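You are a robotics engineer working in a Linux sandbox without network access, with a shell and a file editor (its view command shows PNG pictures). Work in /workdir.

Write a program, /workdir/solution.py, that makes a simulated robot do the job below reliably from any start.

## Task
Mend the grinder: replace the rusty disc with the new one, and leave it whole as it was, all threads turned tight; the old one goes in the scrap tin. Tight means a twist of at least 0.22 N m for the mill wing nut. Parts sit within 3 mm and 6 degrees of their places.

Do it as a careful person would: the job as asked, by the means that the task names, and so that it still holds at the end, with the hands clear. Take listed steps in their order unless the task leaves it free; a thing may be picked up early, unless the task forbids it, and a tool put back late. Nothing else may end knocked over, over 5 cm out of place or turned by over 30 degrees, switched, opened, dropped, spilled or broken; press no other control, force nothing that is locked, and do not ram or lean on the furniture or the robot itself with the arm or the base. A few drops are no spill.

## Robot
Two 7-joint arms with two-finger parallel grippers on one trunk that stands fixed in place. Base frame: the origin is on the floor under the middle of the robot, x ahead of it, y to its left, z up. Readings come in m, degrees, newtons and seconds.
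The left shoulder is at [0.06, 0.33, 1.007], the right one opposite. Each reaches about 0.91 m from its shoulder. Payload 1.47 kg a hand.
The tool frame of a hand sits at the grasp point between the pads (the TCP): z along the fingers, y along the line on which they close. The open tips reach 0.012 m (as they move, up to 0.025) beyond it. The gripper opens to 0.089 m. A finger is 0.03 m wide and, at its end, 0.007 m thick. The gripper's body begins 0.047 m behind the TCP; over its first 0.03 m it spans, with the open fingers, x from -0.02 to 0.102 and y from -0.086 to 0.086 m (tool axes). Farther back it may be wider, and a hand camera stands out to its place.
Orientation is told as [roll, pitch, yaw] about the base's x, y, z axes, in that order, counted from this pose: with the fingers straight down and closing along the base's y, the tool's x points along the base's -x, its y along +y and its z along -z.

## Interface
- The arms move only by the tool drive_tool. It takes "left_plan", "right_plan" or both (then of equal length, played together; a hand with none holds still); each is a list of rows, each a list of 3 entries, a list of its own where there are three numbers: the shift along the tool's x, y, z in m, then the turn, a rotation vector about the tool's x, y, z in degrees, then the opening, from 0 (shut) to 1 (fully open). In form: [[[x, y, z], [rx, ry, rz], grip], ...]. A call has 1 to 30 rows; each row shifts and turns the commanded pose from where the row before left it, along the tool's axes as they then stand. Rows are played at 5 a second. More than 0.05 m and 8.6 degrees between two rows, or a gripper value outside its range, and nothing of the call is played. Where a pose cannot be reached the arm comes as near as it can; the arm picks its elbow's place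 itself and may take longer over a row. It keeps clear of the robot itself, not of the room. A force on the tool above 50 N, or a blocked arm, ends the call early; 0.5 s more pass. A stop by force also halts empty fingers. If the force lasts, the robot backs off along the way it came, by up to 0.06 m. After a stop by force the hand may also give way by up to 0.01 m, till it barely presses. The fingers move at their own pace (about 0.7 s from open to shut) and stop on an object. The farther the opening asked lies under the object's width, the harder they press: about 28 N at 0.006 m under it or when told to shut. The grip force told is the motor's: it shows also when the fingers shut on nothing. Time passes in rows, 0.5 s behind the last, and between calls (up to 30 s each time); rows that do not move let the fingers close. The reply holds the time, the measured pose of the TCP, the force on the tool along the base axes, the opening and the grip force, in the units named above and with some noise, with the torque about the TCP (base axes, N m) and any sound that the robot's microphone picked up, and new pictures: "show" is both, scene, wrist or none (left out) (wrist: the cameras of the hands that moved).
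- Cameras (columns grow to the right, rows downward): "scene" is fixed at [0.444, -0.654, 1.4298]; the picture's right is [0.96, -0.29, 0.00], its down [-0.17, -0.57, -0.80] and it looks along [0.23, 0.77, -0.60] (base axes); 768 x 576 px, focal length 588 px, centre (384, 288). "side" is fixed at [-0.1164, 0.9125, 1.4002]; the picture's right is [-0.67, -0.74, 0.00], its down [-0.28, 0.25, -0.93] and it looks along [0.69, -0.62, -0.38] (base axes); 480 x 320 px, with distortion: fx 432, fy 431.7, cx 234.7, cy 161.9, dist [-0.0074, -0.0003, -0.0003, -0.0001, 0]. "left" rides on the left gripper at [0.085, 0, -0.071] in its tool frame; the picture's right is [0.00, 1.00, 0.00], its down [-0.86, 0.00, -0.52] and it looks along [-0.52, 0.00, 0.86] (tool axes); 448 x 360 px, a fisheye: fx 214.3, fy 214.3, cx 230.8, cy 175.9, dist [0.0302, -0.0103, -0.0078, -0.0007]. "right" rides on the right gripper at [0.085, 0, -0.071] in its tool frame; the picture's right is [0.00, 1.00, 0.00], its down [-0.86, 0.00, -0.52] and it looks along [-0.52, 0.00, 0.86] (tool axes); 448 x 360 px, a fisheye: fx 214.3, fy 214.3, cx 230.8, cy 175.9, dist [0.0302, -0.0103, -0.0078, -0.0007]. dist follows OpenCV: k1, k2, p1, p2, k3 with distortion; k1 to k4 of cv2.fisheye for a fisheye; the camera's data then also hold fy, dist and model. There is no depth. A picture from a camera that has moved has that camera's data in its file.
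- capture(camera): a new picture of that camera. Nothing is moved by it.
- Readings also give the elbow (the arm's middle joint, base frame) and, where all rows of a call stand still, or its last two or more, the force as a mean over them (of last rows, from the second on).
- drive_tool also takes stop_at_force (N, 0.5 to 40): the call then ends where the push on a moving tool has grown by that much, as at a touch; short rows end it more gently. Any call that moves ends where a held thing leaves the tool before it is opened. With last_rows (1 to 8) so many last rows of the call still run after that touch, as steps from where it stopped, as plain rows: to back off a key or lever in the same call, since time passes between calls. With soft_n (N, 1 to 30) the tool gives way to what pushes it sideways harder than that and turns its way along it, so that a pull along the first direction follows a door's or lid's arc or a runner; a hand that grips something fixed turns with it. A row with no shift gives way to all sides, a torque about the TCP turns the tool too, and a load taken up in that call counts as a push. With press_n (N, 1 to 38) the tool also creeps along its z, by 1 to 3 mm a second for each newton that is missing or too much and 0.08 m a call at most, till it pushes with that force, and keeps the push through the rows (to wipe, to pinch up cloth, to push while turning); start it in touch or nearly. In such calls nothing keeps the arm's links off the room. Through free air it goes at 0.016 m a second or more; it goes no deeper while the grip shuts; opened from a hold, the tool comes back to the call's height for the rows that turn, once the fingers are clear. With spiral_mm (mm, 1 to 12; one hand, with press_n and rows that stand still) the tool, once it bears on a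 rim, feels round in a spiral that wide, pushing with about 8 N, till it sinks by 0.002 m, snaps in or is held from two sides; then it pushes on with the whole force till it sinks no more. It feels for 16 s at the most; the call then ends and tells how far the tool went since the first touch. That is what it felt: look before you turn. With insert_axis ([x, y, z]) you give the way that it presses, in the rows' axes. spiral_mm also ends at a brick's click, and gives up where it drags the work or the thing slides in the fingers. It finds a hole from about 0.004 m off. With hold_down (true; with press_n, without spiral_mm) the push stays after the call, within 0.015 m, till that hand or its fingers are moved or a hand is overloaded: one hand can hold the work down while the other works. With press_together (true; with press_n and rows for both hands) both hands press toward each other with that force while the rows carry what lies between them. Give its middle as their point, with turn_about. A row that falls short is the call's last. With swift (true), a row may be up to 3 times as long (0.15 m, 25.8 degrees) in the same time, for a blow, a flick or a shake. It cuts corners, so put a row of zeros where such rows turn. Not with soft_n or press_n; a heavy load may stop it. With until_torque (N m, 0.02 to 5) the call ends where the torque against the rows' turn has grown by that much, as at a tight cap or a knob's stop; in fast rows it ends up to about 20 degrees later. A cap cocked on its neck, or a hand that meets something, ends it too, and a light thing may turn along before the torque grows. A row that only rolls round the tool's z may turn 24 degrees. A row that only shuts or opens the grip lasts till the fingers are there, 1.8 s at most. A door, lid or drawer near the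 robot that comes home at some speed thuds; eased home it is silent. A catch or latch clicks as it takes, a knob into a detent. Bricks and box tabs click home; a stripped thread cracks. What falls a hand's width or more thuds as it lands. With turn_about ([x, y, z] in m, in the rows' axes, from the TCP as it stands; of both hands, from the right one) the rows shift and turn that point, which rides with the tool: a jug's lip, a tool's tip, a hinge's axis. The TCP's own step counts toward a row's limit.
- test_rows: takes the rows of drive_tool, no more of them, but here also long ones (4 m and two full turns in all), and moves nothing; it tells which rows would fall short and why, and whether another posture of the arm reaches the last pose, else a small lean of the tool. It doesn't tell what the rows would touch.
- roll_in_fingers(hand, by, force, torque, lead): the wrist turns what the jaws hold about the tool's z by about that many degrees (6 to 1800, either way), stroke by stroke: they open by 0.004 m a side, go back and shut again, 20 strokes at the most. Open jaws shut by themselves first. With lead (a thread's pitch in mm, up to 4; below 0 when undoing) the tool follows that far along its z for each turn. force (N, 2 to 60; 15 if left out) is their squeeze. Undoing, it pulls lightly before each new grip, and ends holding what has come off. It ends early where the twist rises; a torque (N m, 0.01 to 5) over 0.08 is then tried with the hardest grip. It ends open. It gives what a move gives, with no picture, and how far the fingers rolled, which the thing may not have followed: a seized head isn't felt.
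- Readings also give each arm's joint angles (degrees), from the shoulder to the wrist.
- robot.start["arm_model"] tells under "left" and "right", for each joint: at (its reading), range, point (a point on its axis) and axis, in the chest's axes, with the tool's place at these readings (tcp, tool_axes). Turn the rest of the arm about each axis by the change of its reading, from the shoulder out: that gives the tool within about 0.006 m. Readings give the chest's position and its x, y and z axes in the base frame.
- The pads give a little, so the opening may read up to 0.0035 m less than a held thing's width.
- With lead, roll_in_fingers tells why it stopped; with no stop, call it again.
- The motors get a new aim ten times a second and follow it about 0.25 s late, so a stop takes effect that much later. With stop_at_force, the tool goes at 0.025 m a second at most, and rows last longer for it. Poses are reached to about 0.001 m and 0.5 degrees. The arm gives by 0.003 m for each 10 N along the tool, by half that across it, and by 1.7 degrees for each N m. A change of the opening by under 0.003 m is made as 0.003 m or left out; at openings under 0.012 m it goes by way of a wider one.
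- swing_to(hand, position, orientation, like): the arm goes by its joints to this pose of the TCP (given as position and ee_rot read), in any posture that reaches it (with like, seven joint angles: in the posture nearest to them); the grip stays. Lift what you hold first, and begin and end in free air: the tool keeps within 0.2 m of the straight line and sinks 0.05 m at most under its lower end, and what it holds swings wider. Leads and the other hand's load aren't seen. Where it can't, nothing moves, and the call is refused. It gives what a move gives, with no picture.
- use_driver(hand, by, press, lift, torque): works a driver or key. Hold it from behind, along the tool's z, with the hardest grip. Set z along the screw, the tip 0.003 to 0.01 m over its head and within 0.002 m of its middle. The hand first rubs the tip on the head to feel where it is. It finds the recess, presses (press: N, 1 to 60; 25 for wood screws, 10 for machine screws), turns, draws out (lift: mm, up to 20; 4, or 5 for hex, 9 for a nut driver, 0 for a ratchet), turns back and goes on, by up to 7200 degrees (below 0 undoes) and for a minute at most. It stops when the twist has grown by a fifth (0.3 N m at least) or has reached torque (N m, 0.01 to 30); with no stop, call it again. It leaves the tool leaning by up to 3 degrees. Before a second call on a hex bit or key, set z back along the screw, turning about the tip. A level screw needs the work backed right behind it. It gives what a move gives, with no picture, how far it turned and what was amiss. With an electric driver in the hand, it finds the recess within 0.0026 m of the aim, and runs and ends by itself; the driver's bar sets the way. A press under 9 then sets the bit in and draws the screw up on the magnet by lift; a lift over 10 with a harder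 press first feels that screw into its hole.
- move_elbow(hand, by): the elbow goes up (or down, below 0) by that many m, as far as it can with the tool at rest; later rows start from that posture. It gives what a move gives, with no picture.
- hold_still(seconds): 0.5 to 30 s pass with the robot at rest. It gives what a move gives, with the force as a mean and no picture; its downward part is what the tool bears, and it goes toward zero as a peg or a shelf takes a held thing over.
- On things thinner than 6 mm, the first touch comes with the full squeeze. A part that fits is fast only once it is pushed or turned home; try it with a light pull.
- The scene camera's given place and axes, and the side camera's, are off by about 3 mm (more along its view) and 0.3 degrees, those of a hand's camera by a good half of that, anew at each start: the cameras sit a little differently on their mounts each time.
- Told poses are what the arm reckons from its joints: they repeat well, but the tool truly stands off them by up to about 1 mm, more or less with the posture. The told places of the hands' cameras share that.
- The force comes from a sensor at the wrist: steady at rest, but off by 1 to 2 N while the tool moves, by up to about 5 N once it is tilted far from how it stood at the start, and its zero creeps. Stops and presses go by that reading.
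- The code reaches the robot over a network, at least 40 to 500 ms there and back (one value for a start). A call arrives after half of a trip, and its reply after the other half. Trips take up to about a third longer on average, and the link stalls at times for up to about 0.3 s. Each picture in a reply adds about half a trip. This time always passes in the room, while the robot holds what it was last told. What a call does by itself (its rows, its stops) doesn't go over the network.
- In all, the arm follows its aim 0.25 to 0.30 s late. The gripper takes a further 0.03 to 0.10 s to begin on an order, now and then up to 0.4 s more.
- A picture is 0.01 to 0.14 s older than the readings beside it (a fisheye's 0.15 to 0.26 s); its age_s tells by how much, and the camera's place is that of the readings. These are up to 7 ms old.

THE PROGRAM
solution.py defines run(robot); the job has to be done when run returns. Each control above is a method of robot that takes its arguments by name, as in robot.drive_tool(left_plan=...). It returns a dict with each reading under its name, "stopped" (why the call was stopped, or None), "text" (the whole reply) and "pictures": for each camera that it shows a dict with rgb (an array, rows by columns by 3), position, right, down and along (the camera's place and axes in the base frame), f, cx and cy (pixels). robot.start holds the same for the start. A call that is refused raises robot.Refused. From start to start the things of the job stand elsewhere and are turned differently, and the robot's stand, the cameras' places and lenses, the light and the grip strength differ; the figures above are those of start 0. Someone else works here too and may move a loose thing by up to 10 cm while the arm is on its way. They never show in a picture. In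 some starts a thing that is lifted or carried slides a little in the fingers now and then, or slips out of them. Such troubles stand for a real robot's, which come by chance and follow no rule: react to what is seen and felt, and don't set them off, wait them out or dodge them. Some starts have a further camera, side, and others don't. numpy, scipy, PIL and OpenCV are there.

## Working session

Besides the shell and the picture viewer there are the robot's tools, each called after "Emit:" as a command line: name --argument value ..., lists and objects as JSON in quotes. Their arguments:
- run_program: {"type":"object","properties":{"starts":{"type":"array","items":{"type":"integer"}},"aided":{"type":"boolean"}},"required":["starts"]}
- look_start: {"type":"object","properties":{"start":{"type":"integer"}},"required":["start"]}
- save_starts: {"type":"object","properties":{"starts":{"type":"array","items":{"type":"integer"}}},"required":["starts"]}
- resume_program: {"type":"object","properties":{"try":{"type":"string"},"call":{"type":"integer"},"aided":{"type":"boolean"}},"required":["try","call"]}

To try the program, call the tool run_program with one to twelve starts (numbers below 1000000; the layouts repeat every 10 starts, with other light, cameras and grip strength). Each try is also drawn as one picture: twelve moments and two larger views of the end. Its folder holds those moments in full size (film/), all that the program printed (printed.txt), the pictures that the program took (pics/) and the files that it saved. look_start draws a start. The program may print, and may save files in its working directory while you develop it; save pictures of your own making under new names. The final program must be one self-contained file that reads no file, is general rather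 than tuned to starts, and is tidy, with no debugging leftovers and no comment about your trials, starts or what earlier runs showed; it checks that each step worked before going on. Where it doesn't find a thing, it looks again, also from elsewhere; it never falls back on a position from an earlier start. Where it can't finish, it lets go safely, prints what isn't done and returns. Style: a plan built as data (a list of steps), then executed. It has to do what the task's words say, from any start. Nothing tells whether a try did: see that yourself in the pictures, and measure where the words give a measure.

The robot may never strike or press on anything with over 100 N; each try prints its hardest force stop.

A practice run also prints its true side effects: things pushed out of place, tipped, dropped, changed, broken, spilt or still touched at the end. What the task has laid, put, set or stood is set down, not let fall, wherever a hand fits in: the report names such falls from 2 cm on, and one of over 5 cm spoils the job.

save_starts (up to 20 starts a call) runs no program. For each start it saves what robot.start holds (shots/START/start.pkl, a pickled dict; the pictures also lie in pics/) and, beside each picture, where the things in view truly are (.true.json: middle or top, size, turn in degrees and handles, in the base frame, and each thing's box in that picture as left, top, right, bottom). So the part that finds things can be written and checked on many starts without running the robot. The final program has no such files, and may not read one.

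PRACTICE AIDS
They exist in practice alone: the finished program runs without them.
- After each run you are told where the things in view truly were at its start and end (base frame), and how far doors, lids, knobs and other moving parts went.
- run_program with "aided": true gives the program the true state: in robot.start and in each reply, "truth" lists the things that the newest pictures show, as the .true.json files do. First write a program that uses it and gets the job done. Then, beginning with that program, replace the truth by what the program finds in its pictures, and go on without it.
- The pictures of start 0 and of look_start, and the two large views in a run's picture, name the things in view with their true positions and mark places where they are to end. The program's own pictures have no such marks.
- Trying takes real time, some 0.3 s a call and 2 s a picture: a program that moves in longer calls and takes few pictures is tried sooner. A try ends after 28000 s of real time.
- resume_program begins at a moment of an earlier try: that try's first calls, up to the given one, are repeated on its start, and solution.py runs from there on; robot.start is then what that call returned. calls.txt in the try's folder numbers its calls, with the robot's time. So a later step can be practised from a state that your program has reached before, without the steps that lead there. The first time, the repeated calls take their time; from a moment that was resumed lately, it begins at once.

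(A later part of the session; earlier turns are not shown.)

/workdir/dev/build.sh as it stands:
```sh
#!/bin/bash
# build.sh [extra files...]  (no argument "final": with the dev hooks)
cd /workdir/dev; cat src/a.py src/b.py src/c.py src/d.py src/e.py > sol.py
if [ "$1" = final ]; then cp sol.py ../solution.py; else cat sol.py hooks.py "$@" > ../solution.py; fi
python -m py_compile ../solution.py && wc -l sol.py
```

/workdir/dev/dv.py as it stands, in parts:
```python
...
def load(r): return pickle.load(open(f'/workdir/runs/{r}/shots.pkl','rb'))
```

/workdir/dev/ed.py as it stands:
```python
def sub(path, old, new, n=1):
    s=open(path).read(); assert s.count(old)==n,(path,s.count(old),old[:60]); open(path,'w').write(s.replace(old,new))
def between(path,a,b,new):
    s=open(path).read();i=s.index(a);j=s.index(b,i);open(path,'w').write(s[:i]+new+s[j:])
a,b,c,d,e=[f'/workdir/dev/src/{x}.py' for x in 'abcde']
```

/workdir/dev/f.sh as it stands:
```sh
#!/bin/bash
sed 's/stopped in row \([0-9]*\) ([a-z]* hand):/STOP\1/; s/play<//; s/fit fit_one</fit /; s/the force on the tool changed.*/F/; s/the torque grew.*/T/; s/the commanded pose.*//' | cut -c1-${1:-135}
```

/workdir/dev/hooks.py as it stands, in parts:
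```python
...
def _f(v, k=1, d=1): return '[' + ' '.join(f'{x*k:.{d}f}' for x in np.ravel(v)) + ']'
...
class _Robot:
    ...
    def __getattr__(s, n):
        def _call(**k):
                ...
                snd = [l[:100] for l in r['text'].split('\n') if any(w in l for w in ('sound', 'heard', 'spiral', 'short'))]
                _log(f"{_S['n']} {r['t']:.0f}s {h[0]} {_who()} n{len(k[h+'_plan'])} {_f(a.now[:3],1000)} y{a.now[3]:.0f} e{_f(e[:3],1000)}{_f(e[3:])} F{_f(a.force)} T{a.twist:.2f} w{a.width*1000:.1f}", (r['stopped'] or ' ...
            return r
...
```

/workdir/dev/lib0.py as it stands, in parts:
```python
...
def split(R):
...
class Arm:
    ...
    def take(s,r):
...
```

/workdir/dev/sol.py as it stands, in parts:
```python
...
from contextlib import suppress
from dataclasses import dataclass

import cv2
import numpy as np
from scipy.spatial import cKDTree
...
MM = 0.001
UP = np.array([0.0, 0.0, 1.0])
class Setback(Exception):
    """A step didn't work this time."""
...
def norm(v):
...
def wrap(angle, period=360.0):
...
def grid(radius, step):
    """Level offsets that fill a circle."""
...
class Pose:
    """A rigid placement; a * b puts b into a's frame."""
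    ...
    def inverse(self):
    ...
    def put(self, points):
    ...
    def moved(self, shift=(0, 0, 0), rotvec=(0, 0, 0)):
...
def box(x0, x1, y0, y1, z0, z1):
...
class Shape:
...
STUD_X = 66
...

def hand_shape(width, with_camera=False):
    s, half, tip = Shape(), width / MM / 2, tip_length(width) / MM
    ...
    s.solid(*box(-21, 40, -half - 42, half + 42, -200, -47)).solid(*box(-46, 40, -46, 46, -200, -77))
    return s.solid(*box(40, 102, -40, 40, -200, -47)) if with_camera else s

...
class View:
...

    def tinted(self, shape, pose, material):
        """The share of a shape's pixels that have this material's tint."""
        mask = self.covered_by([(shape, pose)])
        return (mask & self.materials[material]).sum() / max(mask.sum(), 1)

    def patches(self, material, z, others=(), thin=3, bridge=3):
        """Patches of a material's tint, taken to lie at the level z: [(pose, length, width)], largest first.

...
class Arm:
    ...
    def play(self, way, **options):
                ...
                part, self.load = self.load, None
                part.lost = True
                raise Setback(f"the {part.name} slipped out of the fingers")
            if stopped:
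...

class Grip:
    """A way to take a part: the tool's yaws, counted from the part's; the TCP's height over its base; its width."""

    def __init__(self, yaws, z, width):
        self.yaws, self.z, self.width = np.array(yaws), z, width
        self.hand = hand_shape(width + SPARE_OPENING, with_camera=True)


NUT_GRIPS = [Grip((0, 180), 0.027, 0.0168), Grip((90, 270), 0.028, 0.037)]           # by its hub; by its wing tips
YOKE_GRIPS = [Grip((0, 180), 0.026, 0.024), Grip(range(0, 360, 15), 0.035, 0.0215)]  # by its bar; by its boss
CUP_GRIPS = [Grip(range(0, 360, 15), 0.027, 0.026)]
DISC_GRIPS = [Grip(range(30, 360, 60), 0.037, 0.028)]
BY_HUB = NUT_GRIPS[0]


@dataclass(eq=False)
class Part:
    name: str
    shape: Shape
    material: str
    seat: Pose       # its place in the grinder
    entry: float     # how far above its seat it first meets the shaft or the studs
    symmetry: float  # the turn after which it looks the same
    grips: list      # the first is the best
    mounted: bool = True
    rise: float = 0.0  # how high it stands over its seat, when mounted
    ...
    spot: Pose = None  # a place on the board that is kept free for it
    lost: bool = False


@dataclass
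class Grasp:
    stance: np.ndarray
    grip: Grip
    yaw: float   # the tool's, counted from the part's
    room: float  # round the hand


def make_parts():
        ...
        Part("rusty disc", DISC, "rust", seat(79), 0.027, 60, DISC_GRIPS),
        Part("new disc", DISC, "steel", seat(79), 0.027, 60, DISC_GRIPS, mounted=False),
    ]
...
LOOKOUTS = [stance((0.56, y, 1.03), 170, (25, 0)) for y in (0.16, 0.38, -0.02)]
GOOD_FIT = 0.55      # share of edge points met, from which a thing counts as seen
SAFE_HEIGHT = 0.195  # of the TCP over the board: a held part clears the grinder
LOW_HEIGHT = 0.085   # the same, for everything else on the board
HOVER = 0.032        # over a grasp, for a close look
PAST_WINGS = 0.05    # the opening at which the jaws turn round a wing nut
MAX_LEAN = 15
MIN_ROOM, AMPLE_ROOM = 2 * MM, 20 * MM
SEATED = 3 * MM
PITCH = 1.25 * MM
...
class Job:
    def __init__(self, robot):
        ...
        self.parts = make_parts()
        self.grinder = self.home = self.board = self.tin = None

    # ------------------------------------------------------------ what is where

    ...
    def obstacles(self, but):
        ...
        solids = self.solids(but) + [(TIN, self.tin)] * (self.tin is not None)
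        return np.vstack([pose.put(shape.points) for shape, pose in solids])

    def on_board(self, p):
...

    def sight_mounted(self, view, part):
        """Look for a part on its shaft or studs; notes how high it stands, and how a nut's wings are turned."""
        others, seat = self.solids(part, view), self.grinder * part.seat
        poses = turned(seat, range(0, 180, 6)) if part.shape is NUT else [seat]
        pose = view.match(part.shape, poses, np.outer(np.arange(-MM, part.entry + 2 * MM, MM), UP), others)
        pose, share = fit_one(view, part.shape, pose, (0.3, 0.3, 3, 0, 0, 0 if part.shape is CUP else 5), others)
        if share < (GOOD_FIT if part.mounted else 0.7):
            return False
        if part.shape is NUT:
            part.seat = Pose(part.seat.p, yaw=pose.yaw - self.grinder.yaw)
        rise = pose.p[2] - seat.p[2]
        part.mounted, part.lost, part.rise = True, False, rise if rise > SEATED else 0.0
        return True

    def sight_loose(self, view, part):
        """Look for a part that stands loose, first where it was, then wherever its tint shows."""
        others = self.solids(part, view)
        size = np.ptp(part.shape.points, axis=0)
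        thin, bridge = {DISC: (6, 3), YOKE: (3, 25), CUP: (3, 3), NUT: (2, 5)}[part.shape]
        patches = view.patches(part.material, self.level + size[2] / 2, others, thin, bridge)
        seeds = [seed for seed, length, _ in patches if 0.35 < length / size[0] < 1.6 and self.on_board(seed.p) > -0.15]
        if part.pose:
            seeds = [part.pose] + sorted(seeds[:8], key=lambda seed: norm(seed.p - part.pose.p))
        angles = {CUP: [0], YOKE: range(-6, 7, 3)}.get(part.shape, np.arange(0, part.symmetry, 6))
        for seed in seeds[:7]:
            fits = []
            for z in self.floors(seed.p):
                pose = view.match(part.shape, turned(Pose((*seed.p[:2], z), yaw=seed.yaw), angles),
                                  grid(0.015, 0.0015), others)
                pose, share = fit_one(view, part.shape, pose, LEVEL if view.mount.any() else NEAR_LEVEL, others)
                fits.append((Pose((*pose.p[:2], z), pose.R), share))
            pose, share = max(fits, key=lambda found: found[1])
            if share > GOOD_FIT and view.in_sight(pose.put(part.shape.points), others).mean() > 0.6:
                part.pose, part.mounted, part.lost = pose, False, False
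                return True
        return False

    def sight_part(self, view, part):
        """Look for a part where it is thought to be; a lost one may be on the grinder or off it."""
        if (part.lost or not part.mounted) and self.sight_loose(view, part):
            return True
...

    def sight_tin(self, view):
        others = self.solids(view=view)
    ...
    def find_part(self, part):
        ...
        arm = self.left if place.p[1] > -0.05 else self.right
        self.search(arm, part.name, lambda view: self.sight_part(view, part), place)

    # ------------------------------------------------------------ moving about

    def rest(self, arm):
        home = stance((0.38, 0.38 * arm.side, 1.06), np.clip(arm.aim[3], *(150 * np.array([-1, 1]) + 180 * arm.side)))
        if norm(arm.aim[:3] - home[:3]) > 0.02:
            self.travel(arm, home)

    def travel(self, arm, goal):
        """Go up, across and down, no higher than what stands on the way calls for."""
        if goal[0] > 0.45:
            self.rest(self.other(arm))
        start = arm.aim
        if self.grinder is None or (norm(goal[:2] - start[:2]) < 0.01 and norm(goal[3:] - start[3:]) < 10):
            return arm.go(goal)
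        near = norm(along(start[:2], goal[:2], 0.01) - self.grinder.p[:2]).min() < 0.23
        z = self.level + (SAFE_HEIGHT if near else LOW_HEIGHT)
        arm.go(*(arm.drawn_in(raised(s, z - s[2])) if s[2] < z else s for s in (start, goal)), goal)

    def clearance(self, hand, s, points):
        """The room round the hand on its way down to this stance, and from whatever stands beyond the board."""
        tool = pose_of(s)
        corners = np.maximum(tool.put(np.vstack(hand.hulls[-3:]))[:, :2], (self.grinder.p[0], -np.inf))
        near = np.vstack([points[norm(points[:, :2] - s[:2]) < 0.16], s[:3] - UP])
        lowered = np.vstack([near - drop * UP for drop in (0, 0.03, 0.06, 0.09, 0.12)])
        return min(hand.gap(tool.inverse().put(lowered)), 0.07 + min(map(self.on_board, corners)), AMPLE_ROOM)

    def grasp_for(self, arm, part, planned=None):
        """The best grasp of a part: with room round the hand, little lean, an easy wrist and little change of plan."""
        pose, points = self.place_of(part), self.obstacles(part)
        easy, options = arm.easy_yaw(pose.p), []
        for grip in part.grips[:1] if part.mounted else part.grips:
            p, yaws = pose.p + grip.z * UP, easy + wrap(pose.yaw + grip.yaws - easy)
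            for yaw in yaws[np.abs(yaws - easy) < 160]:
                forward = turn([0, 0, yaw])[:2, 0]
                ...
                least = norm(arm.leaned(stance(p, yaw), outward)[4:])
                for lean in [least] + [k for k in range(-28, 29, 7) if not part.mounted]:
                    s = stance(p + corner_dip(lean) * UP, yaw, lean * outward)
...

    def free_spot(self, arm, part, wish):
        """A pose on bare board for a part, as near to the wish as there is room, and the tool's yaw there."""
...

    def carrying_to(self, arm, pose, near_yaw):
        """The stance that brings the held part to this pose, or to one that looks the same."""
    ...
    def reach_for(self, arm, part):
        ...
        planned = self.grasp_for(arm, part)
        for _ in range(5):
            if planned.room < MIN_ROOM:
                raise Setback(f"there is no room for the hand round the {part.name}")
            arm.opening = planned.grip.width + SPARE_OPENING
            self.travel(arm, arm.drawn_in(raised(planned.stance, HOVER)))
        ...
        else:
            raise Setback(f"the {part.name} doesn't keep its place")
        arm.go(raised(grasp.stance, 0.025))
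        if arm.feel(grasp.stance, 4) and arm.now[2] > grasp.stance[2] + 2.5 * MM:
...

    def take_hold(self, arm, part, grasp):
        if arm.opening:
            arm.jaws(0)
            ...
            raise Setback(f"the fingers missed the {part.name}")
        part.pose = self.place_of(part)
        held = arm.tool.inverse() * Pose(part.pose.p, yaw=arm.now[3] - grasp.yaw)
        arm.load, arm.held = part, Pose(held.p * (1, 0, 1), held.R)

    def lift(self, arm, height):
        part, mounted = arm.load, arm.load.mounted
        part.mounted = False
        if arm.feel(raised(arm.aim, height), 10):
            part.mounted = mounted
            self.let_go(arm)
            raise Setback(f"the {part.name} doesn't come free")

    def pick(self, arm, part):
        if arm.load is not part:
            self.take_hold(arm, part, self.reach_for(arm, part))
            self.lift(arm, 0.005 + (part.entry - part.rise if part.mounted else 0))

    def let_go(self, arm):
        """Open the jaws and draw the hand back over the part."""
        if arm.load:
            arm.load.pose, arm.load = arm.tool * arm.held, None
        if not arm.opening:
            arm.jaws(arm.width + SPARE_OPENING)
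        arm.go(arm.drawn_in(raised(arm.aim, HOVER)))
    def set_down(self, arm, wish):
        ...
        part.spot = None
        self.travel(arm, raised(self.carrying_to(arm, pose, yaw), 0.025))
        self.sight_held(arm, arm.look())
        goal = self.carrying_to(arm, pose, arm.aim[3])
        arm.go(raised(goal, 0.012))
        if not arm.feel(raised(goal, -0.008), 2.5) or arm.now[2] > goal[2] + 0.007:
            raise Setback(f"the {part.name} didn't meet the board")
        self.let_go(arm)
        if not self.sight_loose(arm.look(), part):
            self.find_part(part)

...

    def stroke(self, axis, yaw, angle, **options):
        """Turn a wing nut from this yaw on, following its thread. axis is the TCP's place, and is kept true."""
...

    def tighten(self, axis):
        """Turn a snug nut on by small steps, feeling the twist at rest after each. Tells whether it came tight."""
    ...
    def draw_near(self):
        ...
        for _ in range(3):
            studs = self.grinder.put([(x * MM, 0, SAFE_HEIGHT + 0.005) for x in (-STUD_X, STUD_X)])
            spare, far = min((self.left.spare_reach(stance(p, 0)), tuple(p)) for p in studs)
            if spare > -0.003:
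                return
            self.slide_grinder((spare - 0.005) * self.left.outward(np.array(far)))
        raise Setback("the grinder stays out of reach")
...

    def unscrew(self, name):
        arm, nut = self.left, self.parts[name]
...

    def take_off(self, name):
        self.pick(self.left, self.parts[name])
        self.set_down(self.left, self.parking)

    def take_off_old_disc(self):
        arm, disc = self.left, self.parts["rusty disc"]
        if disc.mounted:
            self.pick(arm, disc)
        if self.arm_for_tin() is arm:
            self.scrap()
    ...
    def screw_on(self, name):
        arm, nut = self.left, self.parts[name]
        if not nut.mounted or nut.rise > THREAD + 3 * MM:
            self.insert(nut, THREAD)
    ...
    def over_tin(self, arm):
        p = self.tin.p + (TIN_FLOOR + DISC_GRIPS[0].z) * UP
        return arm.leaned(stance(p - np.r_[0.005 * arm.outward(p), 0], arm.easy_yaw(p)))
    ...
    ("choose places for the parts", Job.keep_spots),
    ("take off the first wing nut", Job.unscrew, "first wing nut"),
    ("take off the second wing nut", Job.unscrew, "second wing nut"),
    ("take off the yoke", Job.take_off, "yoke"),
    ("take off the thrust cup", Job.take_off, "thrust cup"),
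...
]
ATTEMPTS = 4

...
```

```bash
cd /workdir/dev; python - <<'E'
from ed import *
between(c,'    def tinted(self','    def patches(','''    def tinted(self, shape, pose, material):
        """The shares of the pixels that have this material's tint, on a shape and in a ring round it."""
        mask = self.covered_by([(shape, pose)]).astype(np.uint8)
        inner, outer = (cv2.dilate(mask, np.ones((k, k), np.uint8)) for k in (5, 13))
        return [(self.materials[material] & area).sum() / max(area.sum(), 1) for area in (mask > 0, outer > inner)]

''')
sub(b,'''def hand_shape(width, with_camera=False):''','''def hand_shape(width, whole=False):
    """The gripper as its camera sees it, or the whole of it with that camera and the wrist."""''')
sub(b,'''    return s.solid(*box(40, 102, -40, 40, -200, -47)) if with_camera else s''','''    return s.solid(*box(40, 102, -40, 40, -200, -47)).solid(*box(-55, 55, -55, 55, -300, -200)) if whole else s''')
sub(d,'''                part.lost = True
''','''                part.pose, part.lost = self.tool * self.held, True
''')
between(e,'class Grip:','@dataclass(eq=False)','''class Grip:
    """A way to take a part: the TCP is lift above the point z on its axis, at one of these yaws from the part's."""

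    def __init__(self, yaws, z, width, lift=0.0, leans=range(-28, 29, 7)):
        self.yaws, self.z, self.width, self.lift, self.leans = np.array(yaws), z, width, lift, leans
        self.hand = hand_shape(width + SPARE_OPENING, whole=True)


def side_grips(z, width, height, lift):
    """Grips of a part on its side: across its axis with its top toward the camera, or else by its two ends."""
    return [Grip((90,), z, width, lift, ()), Grip((75, 105), z, width, lift, ()),
            Grip((0, 180), height / 2, height, lift)]


# The best grip comes first.
GRIPS = {NUT: [Grip((0, 180), 0.027, 0.0168), Grip((90, 270), 0.028, 0.037)],            # by its hub; by its wing tips
         YOKE: [Grip((0, 180), 0.026, 0.024), Grip(range(0, 360, 15), 0.035, 0.0215)],   # by its bar; by its boss
         CUP: [Grip(range(0, 360, 15), 0.027, 0.026)],
         DISC: [Grip(range(30, 360, 60), 0.037, 0.028)]}
SIDE_GRIPS = {NUT: side_grips(0.02, 0.0364, 0.0216, 0.0165), YOKE: side_grips(0.025, 0.0215, 0.034, 0.017),
              CUP: side_grips(0.02, 0.026, 0.016, 0.013)}
BY_HUB = GRIPS[NUT][0]


''')
sub(e,'''    grips: list      # the first is the best
''','')
sub(e,'''    lost: bool = False

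''','''    lost: bool = False

    @property
    def on_side(self):
        return not self.mounted and self.pose is not None and self.pose.tilt > 45

    @property
    def grips(self):
        return GRIPS[self.shape][:1] if self.mounted else (SIDE_GRIPS if self.on_side else GRIPS)[self.shape]

''')
for g in ('NUT','YOKE','CUP','DISC'):
    s=open(e).read().replace(f', {g}_GRIPS)',')').replace(f', {g}_GRIPS, mounted',', mounted');open(e,'w').write(s)
sub(e,'DISC_GRIPS[0].z','GRIPS[DISC][0].z')
sub(e,'''MAX_LEAN = 15
''','''MAX_LEAN = 15
STEEP = 68           # the lean at which a part that was taken on its side stands well enough to fall upright
''')
sub(e,'SEATED = 3 * MM','SEATED = 4 * MM')
sub(e,'''        self.grinder = self.home = self.board = self.tin = None
''','''        self.grinder = self.home = self.board = self.tin = None
        self.blocked = []  # points where something unknown was felt
''')
sub(e,'''        return np.vstack([pose.put(shape.points) for shape, pose in solids])
''','''        return np.vstack([pose.put(shape.points) for shape, pose in solids] + self.blocked)
''')
between(e,'    def sight_mounted(','    def sight_tin(','''    def sight_mounted(self, view, part):
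        """Look for a part on its shaft or studs; notes how high it stands, and how a nut's wings are turned."""
        others, seat = self.solids(part, view), self.grinder * part.seat
        poses = turned(seat, range(0, 180, 6)) if part.shape is NUT else [seat]
        pose = view.match(part.shape, poses, np.outer(np.arange(-MM, part.entry + 2 * MM, MM), UP), others)
        pose, share = fit_one(view, part.shape, pose, (0.3, 0.3, 3, 0, 0, 0 if part.shape is CUP else 5), others)
        if part.shape is CUP:  # its edges are faint against rust, but nothing else has its tint
            share = max(share, view.tinted(CUP, pose, part.material)[0])
        if share < (SURE_FIT if part.lost and part.shape is NUT else GOOD_FIT):
            return False
        if part.shape is NUT:
            part.seat = Pose(part.seat.p, yaw=pose.yaw - self.grinder.yaw)
        rise = pose.p[2] - seat.p[2]
        part.mounted, part.lost, part.rise = True, False, rise if rise > SEATED else 0.0
        return True

    def fit_loose(self, view, part, seed, others):
        """The best fit of a part that rests near the seed, upright or on its side: its score and its pose."""
        shape, found = part.shape, [(0.0, seed)]
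        for z, rest in product(self.floors(seed.p), [Pose(), *ON_SIDE[shape]]):
            angles = np.arange(0, 360, 10) if rest.tilt else np.arange(0, part.symmetry, 6)
            if shape is YOKE:
                angles = np.add.outer((0, 180) if rest.tilt else 0, range(-6, 7, 3)).ravel()
            poses = [Pose((*seed.p[:2], z), yaw=seed.yaw + angle) * rest for angle in angles]
            pose = view.match(shape, poses, grid(0.015, 0.0015), others)
            pose, share = fit_one(view, shape, pose, LEVEL if view.mount.any() else NEAR_LEVEL, others)
            points = pose.put(shape.points)
            apart = min(other.gap(at.inverse().put([points.mean(0)])) for other, at in others) > 2 * MM
            if apart and view.in_sight(points, others).mean() > 0.6:
                merged = view.tinted(shape, pose, part.material)[1]  # a piece of some larger thing may fit as well
                score = share - merged * (1 if part.lost else 0.5) - 0.04 * bool(rest.tilt)
                found.append((score, Pose((*pose.p[:2], z + rest.p[2]), pose.R)))
        return max(found, key=itemgetter(0))

    def sight_loose(self, view, part):
        """Look for a part off the grinder, first where it was, then wherever its tint shows."""
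        others = self.solids(part, view)
        size = np.ptp(part.shape.points, axis=0)
        thin, bridge = {DISC: (6, 3), YOKE: (3, 25), CUP: (3, 3), NUT: (2, 5)}[part.shape]
        patches = view.patches(part.material, self.level + size[2] / 2, others, thin, bridge)
        seeds = [seed for seed, length, _ in patches if 0.35 < length / size[0] < 1.6 and self.on_board(seed.p) > -0.15]
        if part.pose:
            last = Pose(part.pose.put(size[2] / 2 * UP), yaw=part.pose.yaw)
            seeds = [last] + sorted(seeds[:10], key=lambda seed: norm(seed.p - last.p))
        score, pose = GOOD_FIT, None
        for seed in seeds[:8]:
            if score < SURE_FIT:
                score, pose = max((score, pose), self.fit_loose(view, part, seed, others), key=itemgetter(0))
        if pose:
            part.pose, part.mounted, part.lost = pose, False, False
        return pose is not None

    def sight_part(self, view, part):
        """Look for a part where it is thought to be; a lost one may have fallen onto its seat, if that is open."""
        covered = any(p.mounted and p.shape is not NUT and p.seat.p[2] >= part.seat.p[2] for p in self.parts.values())
        if (part.mounted or (part.lost and not covered)) and self.sight_grinder(view) and self.sight_mounted(view, part):
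            return True
        return not part.mounted and self.sight_loose(view, part)

''')
sub(e,'''GOOD_FIT = 0.55      # share of edge points met, from which a thing counts as seen
''','''GOOD_FIT = 0.55      # share of edge points met, from which a thing counts as seen
SURE_FIT = 0.72
''')
sub(a,'''from dataclasses import dataclass
''','''from dataclasses import dataclass
from itertools import product
from operator import itemgetter
''')
sub(e,'''        self.search(arm, part.name, lambda view: self.sight_part(view, part), place)
''','''        try:
            self.search(arm, part.name, lambda view: self.sight_part(view, part), place)
        except Setback:
            if norm(place.p[:2] - self.grinder.p[:2]) > 0.2:
                raise
            self.make_room(part)
            self.search(arm, part.name, lambda view: self.sight_part(view, part), place)
''')
between(e,'    def travel(','    def grasp_for(','''    def travel(self, arm, goal):
        """Go up, across and down, no higher than what stands on the way calls for. Steep leans change aloft."""
        if goal[0] > 0.45:
            self.rest(self.other(arm))
        start = arm.aim
        if self.grinder is None or (norm(goal[:2] - start[:2]) < 0.01 and norm(goal[3:] - start[3:]) < 10):
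            return arm.go(goal)
        near = norm(along(start[:2], goal[:2], 0.01) - self.grinder.p[:2]).min() < 0.23
        z = self.level + (SAFE_HEIGHT if near or max(norm(start[4:]), norm(goal[4:])) > 45 else LOW_HEIGHT)

        def way_up(s):
            high = arm.drawn_in(raised(s, z - s[2])) if s[2] < z else s
            return [high, arm.drawn_in(stance(high[:3], high[3]))] if norm(s[4:]) > 45 else [high]

        arm.go(*way_up(start), *way_up(goal)[::-1], goal)

    def clearance(self, hand, s, points):
        """The room round the hand on its way down to this stance, and from whatever stands beyond the board."""
        tool = pose_of(s)
        corners = np.maximum(tool.put(np.vstack(hand.hulls[-4:-1]))[:, :2], (self.grinder.p[0], -np.inf))
        near = np.vstack([points[norm(points[:, :2] - s[:2]) < 0.16 + 0.003 * norm(s[4:])], s[:3] - UP])
        lowered = np.vstack([near - drop * UP for drop in (0, 0.03, 0.06, 0.09, 0.12)])
        return min(hand.gap(tool.inverse().put(lowered)), 0.07 + min(map(self.on_board, corners)), AMPLE_ROOM)

''')
sub(e,'''        for grip in part.grips[:1] if part.mounted else part.grips:
            p, yaws = pose.p + grip.z * UP, easy + wrap(pose.yaw + grip.yaws - easy)
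            for yaw in yaws[np.abs(yaws - easy) < 160]:''','''        for grip in part.grips:
            p, yaws = pose.put(grip.z * UP) + grip.lift * UP, easy + wrap(pose.yaw + grip.yaws - easy)
            for yaw in yaws[np.abs(yaws - easy) < 160]:''')
sub(e,'''[k for k in range(-28, 29, 7) if not part.mounted]''','''[k for k in grip.leans if not part.mounted]''')
between(e,'    def free_spot(','    def carrying_to(','''    def landing(self, arm, part):
        """How a part is set down with the tool at yaw 0: its pose, the tool's pose in its frame, and the hand."""
        grip = GRIPS[part.shape][0]
        if arm.load is not part:
            return Pose(yaw=-grip.yaws[0]), pose_of(stance(grip.z * UP, grip.yaws[0])), grip.hand
        hold, hand = arm.held.inverse(), hand_shape(arm.width + SPARE_OPENING, whole=True)
        if not part.on_side:
            return Pose(yaw=-stance_of(hold, 0)[3]), hold, hand
        lean = STEEP if arm.held.R[0, 2] > 0.7 else 0
        return part.shape.resting(pose_of(stance((0, 0, 0), 0, (-lean, 0))).R @ arm.held.R), hold, hand

    def free_spot(self, arm, part, wish):
        """A pose on bare board for a part, as near to the wish as there is room, and the tool's yaw there."""
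        kept = [p.spot.put(p.shape.points) for p in self.parts.values() if p.spot and p is not part]
        seats = [(self.grinder * p.seat).put(p.shape.points) for p in self.parts.values()]
        points = np.vstack([self.obstacles(part), *seats, *kept])
        nearest, (rest, hold, hand) = cKDTree(points[:, :2]), self.landing(arm, part)
        places = [p for p in self.grinder.p + grid(0.6, 0.01) if self.on_board(p) > 0.025 and not self.in_tin(p)
                  and arm.spare_reach(stance(p + LOW_HEIGHT * UP, 0)) > 0]
        for gap, edge, room in ((0.015 if part.shape is DISC else 0.036, 0.008, 0.015), (0.012, -0.01, 0.015),
                                (0.006, -0.025, 0.006)):
            for p in sorted(places, key=lambda p: norm(p[:2] - wish[:2])):
                for yaw in arm.easy_yaw(p) + np.array([0, 30, -30, 60, -60, 90, -90]):
                    pose = Pose(p, yaw=yaw) * rest
                    outline = pose.put(part.shape.points)[:, :2]
                    if nearest.query(outline)[0].min() > gap and min(map(self.on_board, outline)) > edge:
                        s = stance_of(pose * hold, yaw)
                        if arm.spare_reach(s) > 0 and self.clearance(hand, s, points) > room:
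                            return pose, yaw
        raise Setback(f"there is no free place for the {part.name}")

''')
sub(e,'''        for _ in range(5):
            if planned.room < MIN_ROOM:
                raise Setback(f"there is no room for the hand round the {part.name}")
''','''        for _ in range(6):
            if planned.room < MIN_ROOM:
                self.make_room(part)
                planned = self.grasp_for(arm, part)
                continue
''')
sub(e,'''            raise Setback(f"the {part.name} doesn't keep its place")
        arm.go(raised(grasp''','''            raise Setback(f"the hand doesn't get at the {part.name}")
        arm.go(raised(grasp''')
between(e,'        part.pose = self.place_of(part)\n        held','    def let_go(','''        part.pose = self.place_of(part)
        held = arm.tool.inverse() * part.pose.moved(rotvec=(0, 0, arm.now[3] - grasp.yaw - part.pose.yaw))
        arm.load, arm.held = part, held.moved((0, -held.put(grasp.grip.z * UP)[1], 0))
        mounted, part.mounted = part.mounted, False
        if arm.feel(raised(arm.aim, 0.005 + max(part.entry - part.rise, 0) * mounted), 10):
            part.mounted = mounted
            self.let_go(arm)
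            raise Setback(f"the {part.name} doesn't come free")

    def pick(self, arm, part):
        """Get a part into the jaws, upright: a nut is run off its stud, and what lies on its side is stood up first."""
        for _ in range(4):
            if arm.load is not part:
                grasp = self.reach_for(arm, part)
                if part.mounted and part.shape is NUT and part.rise < THREAD + SEATED:
                    self.unscrew(part, grasp)
                self.take(arm, part, grasp)
            if not part.on_side:
                return
            self.set_down(arm, self.parking)
        raise Setback(f"the {part.name} doesn't stay upright")

''')
sub(e,'''    def take_hold(self, arm, part, grasp):
''','''    def take(self, arm, part, grasp):
        """Shut the jaws on a part and lift it free."""
''')
between(e,'        self.travel(arm, raised(self.carrying_to(arm, pose, yaw), 0.025))','        self.let_go(arm)\n        if not self.sight_loose(arm.look(), part):','''        self.travel(arm, raised(self.carrying_to(arm, pose, yaw), 0.025))
        if not part.on_side:
            self.sight_held(arm, arm.look())
        goal = self.carrying_to(arm, pose, arm.aim[3])
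        arm.go(raised(goal, 0.022))
        if not arm.feel(raised(goal, -0.008), 2.5) or arm.now[2] > goal[2] + 0.007:
            self.blocked.append(pose.put(part.shape.points))
            raise Setback(f"the {part.name} didn't meet the board")
''')
sub(e,'''    def stroke(self, axis''','''    def stud_reach(self, shift=(0, 0, 0)):
        """The reach to spare over the farther stud, were the grinder shifted like this, and that stud's place."""
        studs = self.grinder.moved(shift).put([(x * MM, 0, SAFE_HEIGHT + 0.005) for x in (-STUD_X, STUD_X)])
        return min(((self.left.spare_reach(stance(p, 0)), p) for p in studs), key=itemgetter(0))

    def make_room(self, part):
        """Slide the grinder away from a part that lies too close to it, or may lie hidden under it."""
        things = [(p.shape, p.pose) for p in self.parts.values() if not (p.mounted or p.lost)] + [(TIN, self.tin)]
        body = self.grinder.put(BODY.points)

        def gaps(shift):
            back = self.grinder.moved(shift).inverse()
            return np.array([BODY.gap((back * pose).put(shape.points)) for shape, pose in things])

        def distance(shift):
            to_body = norm((body + shift - part.pose.p)[:, :2])
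            return to_body.min() + to_body.mean()

        least = np.minimum(gaps(0 * UP), 0.015) - MM
        for shift in sorted(grid(0.08, 0.01), key=distance, reverse=True):
            p = self.grinder.p + shift
            if (distance(shift) > distance(0) + 0.02 and norm(p - self.home) < 0.14 and p[0] < self.home[0] + 0.01
                    and self.on_board(p) > 0.06 and self.stud_reach(shift)[0] > -0.002
                    and all(np.all(gaps(k * shift) > least) for k in np.linspace(1, 0.1, 10))):
                return self.slide_grinder(shift[:2])
        raise Setback(f"the grinder can't be slid clear of the {part.name}")

    def stroke(self, axis''')
sub(e,'''    def tighten(self, axis):''','''    def unscrew(self, nut, grasp):
        """Run a nut off its stud. One that fell onto its first thread is locked there till it has been turned on."""
        arm, axis, yaw = self.left, grasp.stance[:3].copy(), grasp.stance[3]
        locked = nut.rise > THREAD / 2
        for count in range(26):
            low, high = arm.yaw_range
            if locked:
                self.stroke(axis, yaw + 180 * (yaw - 45 < low), -45, until_torque=SNUG)
                yaw = arm.now[3]
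            yaw -= 180 * (yaw - 180 > low)
            guard = {"until_torque": SNUG} if count or nut.rise else {}
            locked = self.stroke(axis, yaw, min(180, high - yaw), **guard)
            yaw, nut.rise = arm.now[3], axis[2] - self.level - nut.seat.p[2] - BY_HUB.z
            if nut.rise > 0.8 * THREAD and not arm.feel(raised(arm.aim, 0.004), 2, step=0.001):
                nut.rise += 0.004
                return
        raise Setback(f"the {nut.name} doesn't come off its thread")

    def tighten(self, axis):''')
between(e,'            studs = self.grinder.put([(x * MM, 0, SAFE_HEIGHT + 0.005) for x in (-STUD_X, STUD_X)])\n            spare, far','            if spare > -0.003','''            spare, far = self.stud_reach()
''')
sub(e,'self.left.outward(np.array(far))','self.left.outward(far)')
between(e,'    def unscrew(self, name):','    def take_off_old_disc(','''    def take_off(self, name):
        part = self.parts[name]
        if part.mounted:
            self.draw_near()
        self.bring_to(self.left, part)
        self.pick(self.left, part)
        self.set_down(self.left, self.parking)

''')
sub(e,'Job.unscrew,','Job.take_off,',2)
sub(e,'nut.rise > THREAD + 3 * MM','nut.rise > THREAD + SEATED')
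sub(e,'ATTEMPTS = 4','ATTEMPTS = 5')
E
./build.sh; python -m pyflakes sol.py 2>/dev/null; awk 'length>120{print FILENAME": "FNR}' src/*.py; grep -n "take_hold\|self.lift\|with_camera\|_GRIPS" sol.py; ls /workdir/runs/013_start46/state_* /workdir/runs/013_start58/state_*; grep -n "===\|!!!\|---" /workdir/runs/013_start46/log.txt /workdir/runs/013_start58/log.txt | cut -c15-140 | head -40
```

```text
1416 sol.py
src/e.py: 224
600:        self.yaws, self.z, self.width, self.lift, self.leans = np.array(yaws), z, width, lift, leans
615:SIDE_GRIPS = {NUT: side_grips(0.02, 0.0364, 0.0216, 0.0165), YOKE: side_grips(0.025, 0.0215, 0.034, 0.017),
640:        return GRIPS[self.shape][:1] if self.mounted else (SIDE_GRIPS if self.on_side else GRIPS)[self.shape]
/workdir/runs/013_start46/state_12.pkl
/workdir/runs/013_start46/state_3.pkl
/workdir/runs/013_start46/state_78.pkl
/workdir/runs/013_start46/state_93.pkl
/workdir/runs/013_start46/state_94.pkl
/workdir/runs/013_start46/state_95.pkl
/workdir/runs/013_start58/state_100.pkl
/workdir/runs/013_start58/state_112.pkl
/workdir/runs/013_start58/state_113.pkl
/workdir/runs/013_start58/state_114.pkl
/workdir/runs/013_start58/state_12.pkl
/workdir/runs/013_start58/state_21.pkl
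/workdir/runs/013_start58/state_3.pkl
013_start46/log.txt:1:=== find the grinder, the new disc and the scrap tin (t=0, call 0)
013_start46/log.txt:8:=== measure the grinder (t=6, call 3)
013_start46/log.txt:22:=== bring the grinder within reach (t=23, call 12)
013_start46/log.txt:23:=== choose places for the parts (t=23, call 12)
013_start46/log.txt:24:=== take off the first wing nut (t=23, call 12)
013_start46/log.txt:93:!!! Setback the first wing nut slipped out of the fingers
013_start46/log.txt:94:--- recover
013_start46/log.txt:102:=== take off the first wing nut (t=152, call 82)
013_start46/log.txt:129:!!! Setback there is no room for the hand round the first wing nut
013_start46/log.txt:130:--- recover
013_start46/log.txt:132:=== take off the first wing nut (t=183, call 94)
013_start46/log.txt:133:!!! Setback there is no room for the hand round the first wing nut
013_start46/log.txt:134:--- recover
013_start46/log.txt:136:=== take off the first wing nut (t=185, call 95)
013_start46/log.txt:137:!!! Setback there is no room for the hand round the first wing nut
013_start58/log.txt:1:=== find the grinder, the new disc and the scrap tin (t=0, call 0)
013_start58/log.txt:8:=== measure the grinder (t=6, call 3)
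013_start58/log.txt:22:=== bring the grinder within reach (t=23, call 12)
013_start58/log.txt:35:=== choose places for the parts (t=37, call 21)
013_start58/log.txt:36:=== take off the first wing nut (t=37, call 21)
013_start58/log.txt:118:!!! Setback the first wing nut slipped out of the fingers
013_start58/log.txt:119:--- recover
013_start58/log.txt:154:=== take off the first wing nut (t=210, call 112)
013_start58/log.txt:155:!!! Setback there is no room for the hand round the first wing nut
013_start58/log.txt:156:--- recover
013_start58/log.txt:158:=== take off the first wing nut (t=212, call 113)
013_start58/log.txt:159:!!! Setback there is no room for the hand round the first wing nut
013_start58/log.txt:160:--- recover
013_start58/log.txt:162:=== take off the first wing nut (t=213, call 114)
013_start58/log.txt:163:!!! Setback there is no room for the hand round the first wing nut
```

```bash
cd /workdir/dev; python - <<'E'
from ed import *
sub(e,'''        if (part.mounted or (part.lost and not covered)) and self.sight_grinder(view) and self.sight_mounted(view, part):
            return True
''','''        if part.mounted or (part.lost and not covered):
            if self.sight_grinder(view) and self.sight_mounted(view, part):
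                return True
''')
sub('hooks.py','''(r['stopped'] or '')[:150], *snd)''','''(r['stopped'] or '')[:150], *snd, *([f"lean{_f(a.now[4:],1,0)} J{_f(r[h+'_joint angles'],1,0)}"] if norm(a.now[4:]) > 40 else []))''')
E
cat > res.py <<'E'
# res.py RUN:CALL[:NSTEPS] ... [-e "stmts on s"]
import sys,pickle
args=sys.argv[1:];stm=[]
if '-e' in args: i=args.index('-e');stm=args[i+1:];args=args[:i]
S=[]
for a in args:
    run,call,*n=a.split(':');s=pickle.load(open(f'/workdir/runs/{run}/state_{call}.pkl','rb'));s['n']=int(n[0]) if n else 99
    for kv in stm: exec(kv)
    S.append(s);print(run,s['step'],s['ok'])
open('/workdir/dev/x_res.py','w').write(f"""
_STATES = _pk.loads({pickle.dumps(S)!r})
_run3 = run
def run(robot):
    global _RESUME, PLAN
    _RESUME = min(_STATES, key=lambda s: sum(norm(s['arms'][h]['aim'][:3] - robot.start[h + '_position']) for h in ('left', 'right')))
    PLAN = PLAN[_RESUME['step']:][:_RESUME['n']]
    _run3(robot)
""")
E
python res.py 013_start46:78:1 013_start58:100:1; ./build.sh x_res.py
```

```text
013_start46 4 False
013_start58 4 False
1417 sol.py
```

Emit:
resume_program --try "013_start46" --call 78 --aided true

```text
start 46: the program ran to its end; ended at 200 s after 29 calls; force stops 0; side effects: none; picture: runs/017_start46/film.png
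truly, at the start (base frame, m): spare corn grinder middle [0.704, 0.237, 0.801], turned -111.0 degrees; fixed grinding ring middle [0.72, 0.231, 0.804], turned -111.0 degrees; new disc middle [0.744, 0.036, 0.74], turned 157.0 degrees; brass thrust cup middle [0.72, 0.231, 0.838], turned -111.0 degrees; red mill yoke middle [0.72, 0.231, 0.865], turned -111.0 degrees; mill wing nut middle [0.744, 0.293, 0.867], turned -111.0 degrees; mill wing nut middle [0.696, 0.17, 0.867], turned -111.0 degrees; rusty disc middle [0.72, 0.231, 0.819], turned -111.0 degrees; scrap tin top [0.723, -0.183, 0.734], turned -89.0 degrees
truly, at the end (base frame, m): spare corn grinder middle [0.704, 0.238, 0.801], turned -111.0 degrees; fixed grinding ring middle [0.721, 0.231, 0.804], turned -111.0 degrees; new disc middle [0.744, 0.036, 0.74], turned 157.0 degrees; brass thrust cup middle [0.721, 0.231, 0.838], turned -111.0 degrees; red mill yoke middle [0.721, 0.231, 0.865], turned -111.0 degrees; mill wing nut middle [0.643, 0.492, 0.741], turned -103.0 degrees; mill wing nut middle [0.697, 0.17, 0.867], turned -111.0 degrees; rusty disc middle [0.721, 0.231, 0.819], turned -111.0 degrees; scrap tin top [0.723, -0.183, 0.734], turned -89.0 degrees; mill board middle [0.695, 0.162, 0.725], turned -89.0 degrees; corn mill leaflet middle [1.035, 0.266, 0.853], turned -108.0 degrees
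The grinder is mended and the rusty disc lies in the scrap tin.
```

```bash
cd /workdir/dev; ./f.sh 200 < ../runs/017_start46/log.txt
```

```text
--- recover
1 147s l jaws<let_go n1 [647.8 478.8 924.7] y255 e[0.1 0.1 -0.1][0.0 0.0 0.0] F[0.2 -0.2 0.3] T0.00 w17.9 
2 148s l go<let_go n2 [647.9 478.7 957.7] y255 e[0.2 0.0 0.9][-0.0 0.0 0.0] F[0.2 0.1 0.3] T0.00 w17.9 
3 152s l go<travel n14 [743.7 292.2 925.3] y177 e[-0.6 -0.4 -0.3][-0.1 0.1 -0.1] F[0.1 0.1 0.3] T0.00 w17.9 
4 LOOK 0 search<find_part<recover
    fit sight_grinder<sight_part B [721.3 231.4 730.6] y-111.5 t0.0 share 0.86 moved [-0.5 0.4 0.0] ERR [0.3 0.4 1.1] y-0.5 t0
    fit sight_mounted<sight_part N [745.5 292.9 861.5] y34.1 t0.0 share 0.28 moved [0.0 0.1 -0.1] ERR [48.5 122.9 5.5] y-34.9 t0
    fit fit_loose<sight_loose N [732.1 298.4 730.6] y-50.7 t0.0 share 0.46 moved [-0.2 -0.2 0.0] ERR [55.1 -115.6 3.6] y-48.7 t90
    fit fit_loose<sight_loose N [722.1 291.9 739.2] y48.5 t90.0 share 0.19 moved [-3.6 -0.3 0.0] ERR [53.3 -129.4 1.2] y50.5 t90
    fit fit_loose<sight_loose N [729.9 304.3 739.2] y31.7 t90.0 share 0.35 moved [1.4 1.8 0.0] ERR [58.7 -119.1 1.2] y33.7 t90
    fit fit_loose<sight_loose N [682.0 404.8 730.6] y178.9 t0.0 share 0.57 moved [0.3 -1.3 0.0] ERR [5.0 -9.2 3.6] y0.9 t90
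    fit fit_loose<sight_loose N [679.0 424.5 739.2] y-4.1 t90.0 share 0.81 moved [-1.3 0.1 0.0] ERR [1.2 -0.5 1.2] y-2.1 t90
    fit fit_loose<sight_loose N [681.0 398.9 739.2] y-164.6 t90.0 share 0.58 moved [0.1 0.3 0.0] ERR [1.1 -4.5 1.2] y17.4 t90
=== take off the first wing nut (t=152, call 4)
5 158s l go<travel n19 [677.4 405.1 788.1] y86 e[-0.2 0.6 0.4][0.1 -0.1 -0.1] F[0.3 -0.2 0.0] T0.00 w54.0 
6 LOOK 1 reach_for<pick<take_off
    fit fit_loose<sight_loose N [673.2 419.3 730.6] y47.9 t0.0 share 0.38 moved [-0.5 -0.4 0.0] ERR [-3.8 5.3 3.6] y49.9 t90
    fit fit_loose<sight_loose N [678.6 423.0 739.2] y-6.0 t90.0 share 0.66 moved [1.1 0.0 0.0] ERR [0.5 -2.0 1.2] y-4.0 t90
    fit fit_loose<sight_loose N [683.7 418.0 739.2] y-101.7 t90.0 share 0.49 moved [-0.6 0.9 0.0] ERR [-4.1 6.2 1.2] y80.3 t90
    fit fit_loose<sight_loose N [673.0 419.4 730.6] y-131.1 t0.0 share 0.39 moved [0.2 0.3 0.0] ERR [-4.0 5.4 3.6] y50.9 t90
    fit fit_loose<sight_loose N [678.7 423.0 739.2] y-6.2 t90.0 share 0.66 moved [0.5 -0.9 0.0] ERR [0.5 -2.0 1.2] y-4.2 t90
    fit fit_loose<sight_loose N [683.7 418.0 739.2] y-101.9 t90.0 share 0.49 moved [0.4 0.1 0.0] ERR [-4.1 6.3 1.2] y80.1 t90
    fit fit_loose<sight_loose N [802.9 288.3 730.6] y150.1 t0.0 share 0.46 moved [2.0 -0.8 0.0] ERR [125.9 -125.7 3.6] y-27.9 t90
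    fit fit_loose<sight_loose N [798.9 298.1 739.2] y-15.5 t90.0 share 0.45 moved [2.5 -0.1 0.0] ERR [118.9 -126.5 1.2] y-13.5 t90
    fit fit_loose<sight_loose N [811.4 307.2 739.2] y-9.9 t90.0 share 0.41 moved [-1.8 1.8 0.0] ERR [132.5 -117.7 1.2] y-7.9 t90
7 162s l go<reach_for n2 [676.0 402.9 781.1] y84 e[-0.5 -0.2 0.4][-0.3 0.0 0.0] F[0.3 -0.2 0.1] T0.01 w54.0 
8 164s l feel<reach_for n7 [676.0 403.7 755.7] y84 e[-0.5 0.6 0.0][-0.2 0.0 0.0] F[-0.1 -0.2 0.2] T0.00 w54.0 
9 165s l jaws<take n1 [675.9 403.5 755.9] y84 e[-0.6 0.4 0.2][-0.3 0.0 0.0] F[-0.1 -0.2 1.0] T0.01 w36.7 
10 166s l feel<take n2 [676.0 403.4 760.3] y84 e[-0.5 0.3 -0.4][-0.3 0.0 0.0] F[0.4 -0.2 -0.1] T0.00 w36.7 
11 173s l go<travel n30 [663.3 499.7 783.6] y135 e[0.1 0.1 0.4][0.1 -0.1 0.1] F[0.1 0.1 -0.7] T0.00 w36.7  lean[48 -48] J[-28 47 -7 98 90 70 -142]
12 174s l go<set_down n2 [663.4 499.9 780.5] y135 e[0.2 0.3 0.3][0.2 0.0 0.2] F[0.4 -0.2 -0.9] T0.01 w36.7  lean[48 -48] J[-28 48 -7 98 90 70 -142]
13 176s l feel<set_down n8 [663.2 499.5 759.7] y135 e[0.0 -0.1 9.5][-0.1 0.2 0.1] F[0.8 0.1 -0.2] T-0.02 w36.7 STOP7 F
14 177s l jaws<let_go n1 [663.1 499.4 759.6] y135 e[-0.1 -0.1 -0.1][-0.1 -0.1 -0.1] F[0.5 -0.1 -0.3] T-0.02 w54.3  lean[48 -48] J[-28 51 -7 96 90 70 -144]
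15 178s l go<let_go n2 [662.9 499.7 791.5] y135 e[-0.3 0.2 -0.2][-0.0 0.0 0.0] F[0.6 -0.3 -0.4] T-0.01 w54.3  lean[48 -48] J[-28 46 -7 99 89 70 -142]
16 LOOK 2 set_down<pick<take_off
    fit fit_loose<sight_loose N [668.0 493.2 730.6] y-154.4 t0.0 share 0.79 moved [-0.9 0.8 0.0] ERR [1.0 -0.8 0.6] y0.6 t0
    fit fit_loose<sight_loose N [672.7 495.3 739.2] y-84.6 t90.0 share 0.34 moved [-0.9 1.7 0.0] ERR [-5.2 0.2 -1.8] y70.4 t0
    fit fit_loose<sight_loose N [662.5 487.0 739.2] y150.7 t90.0 share 0.34 moved [0.9 -0.7 0.0] ERR [0.9 2.6 -1.8] y-54.3 t0
17 185s l go<travel n27 [668.3 493.8 789.7] y206 e[0.3 0.6 0.1][-0.1 -0.3 -0.1] F[0.3 -0.2 0.3] T0.00 w34.4 
18 LOOK 3 reach_for<pick<take_off
    fit fit_loose<sight_loose N [668.1 493.6 730.6] y-154.7 t0.0 share 0.87 moved [0.1 0.3 0.0] ERR [1.1 -0.4 0.6] y0.3 t0
    fit fit_loose<sight_loose N [660.4 479.2 739.2] y-156.4 t90.0 share 0.49 moved [1.5 0.8 0.0] ERR [-11.0 -4.7 -1.8] y-1.4 t0
    fit fit_loose<sight_loose N [652.2 496.8 739.2] y27.0 t90.0 share 0.51 moved [2.5 0.8 0.0] ERR [-9.8 -7.0 -1.8] y2.0 t0
19 187s l go<reach_for n2 [668.2 493.5 782.4] y205 e[0.1 -0.1 -0.2][0.2 -0.3 -0.1] F[0.3 -0.2 0.4] T0.01 w34.4 
20 189s l feel<reach_for n7 [668.6 493.4 756.7] y205 e[0.5 -0.2 -0.9][-0.2 0.0 0.0] F[0.2 -0.6 0.5] T0.01 w34.4 
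21 190s l jaws<take n1 [668.6 493.7 757.6] y205 e[0.5 0.1 0.0][-0.2 0.0 0.0] F[0.2 -0.1 0.3] T0.01 w16.8 
22 191s l feel<take n2 [668.4 493.7 762.0] y205 e[0.3 0.1 -0.6][-0.2 0.1 0.0] F[0.2 -0.3 -0.1] T0.01 w16.8 
23 195s l go<travel n12 [641.5 491.9 782.4] y255 e[0.0 -0.0 -0.2][-0.1 0.0 0.1] F[0.2 -0.3 0.2] T0.01 w16.8 
24 LOOK 4 set_down<take_off<run
    fit measure<sight_held N [641.5 490.2 754.9] y-96.8 t0.0 share 0.87 moved [-0.1 -0.0 -0.0] ERR [0.5 -0.8 -0.1] y-0.8 t0
25 196s l go<set_down n2 [643.3 492.6 779.7] y248 e[0.4 -0.4 0.0][-0.1 -0.1 0.1] F[0.2 -0.2 -0.2] T0.01 w16.8 
26 198s l feel<set_down n8 [643.6 493.6 757.3] y248 e[0.7 0.6 7.6][0.0 -0.1 0.2] F[0.3 -0.2 0.5] T0.00 w16.8 STOP8 F
27 199s l jaws<let_go n1 [643.5 493.6 757.3] y248 e[-0.1 0.0 0.0][0.0 0.0 0.0] F[0.2 -0.2 0.2] T0.01 w34.7 
28 200s l go<let_go n2 [643.4 493.1 788.9] y248 e[-0.2 -0.5 -0.4][-0.0 0.1 -0.0] F[0.3 -0.3 0.4] T0.01 w34.7 
29 LOOK 5 set_down<take_off<run
    fit fit_loose<sight_loose N [643.3 492.4 730.6] y-103.5 t0.0 share 0.78 moved [-0.2 0.3 0.0] ERR [0.3 0.4 0.6] y-0.5 t0
    fit fit_loose<sight_loose N [649.3 476.7 739.2] y-108.7 t90.0 share 0.36 moved [0.4 1.1 0.0] ERR [-4.2 -11.8 -1.8] y-5.7 t0
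    fit fit_loose<sight_loose N [630.6 482.9 739.2] y71.7 t90.0 share 0.51 moved [0.5 1.6 0.0] ERR [-2.0 -12.6 -1.8] y-5.3 t0
mount [ 0.92  0.06 -2.17  0.03 -0.06 -0.  ] real 81 sim 200.3
```

Emit:
resume_program --try "013_start58" --call 100 --aided true

```text
start 58: the program ran to its end; ended at 747 s after 307 calls; force stops 0; side effects: none; picture: runs/018_start58/film.png
truly, at the start (base frame, m): spare corn grinder middle [0.707, 0.141, 0.801], turned -95.0 degrees; fixed grinding ring middle [0.725, 0.139, 0.804], turned -95.0 degrees; new disc middle [0.715, -0.042, 0.74], turned 176.0 degrees; brass thrust cup middle [0.725, 0.139, 0.838], turned -95.0 degrees; red mill yoke middle [0.725, 0.139, 0.865], turned -95.0 degrees; mill wing nut middle [0.731, 0.205, 0.867], turned -95.0 degrees; mill wing nut middle [0.719, 0.073, 0.867], turned -95.0 degrees; rusty disc middle [0.725, 0.139, 0.819], turned -95.0 degrees; scrap tin top [0.734, -0.172, 0.734], turned -92.0 degrees
truly, at the end (base frame, m): spare corn grinder middle [0.665, 0.083, 0.801], turned -96.0 degrees; fixed grinding ring middle [0.683, 0.081, 0.804], turned -96.0 degrees; new disc middle [0.715, -0.042, 0.74], turned 176.0 degrees; brass thrust cup middle [0.683, 0.081, 0.838], turned -96.0 degrees; red mill yoke middle [0.682, 0.081, 0.865], turned -96.0 degrees; mill wing nut middle [0.682, 0.252, 0.738], turned -8.0 degrees; mill wing nut middle [0.675, 0.015, 0.867], turned -96.0 degrees; rusty disc middle [0.683, 0.081, 0.819], turned -96.0 degrees; scrap tin top [0.734, -0.172, 0.734], turned -92.0 degrees
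take off the first wing nut: the first wing nut doesn't stay upright
take off the first wing nut: the first wing nut doesn't stay upright
take off the first wing nut: the first wing nut doesn't stay upright
take off the first wing nut: the first wing nut doesn't stay upright
take off the first wing nut: the first wing nut doesn't stay upright
Not done: take off the first wing nut
```

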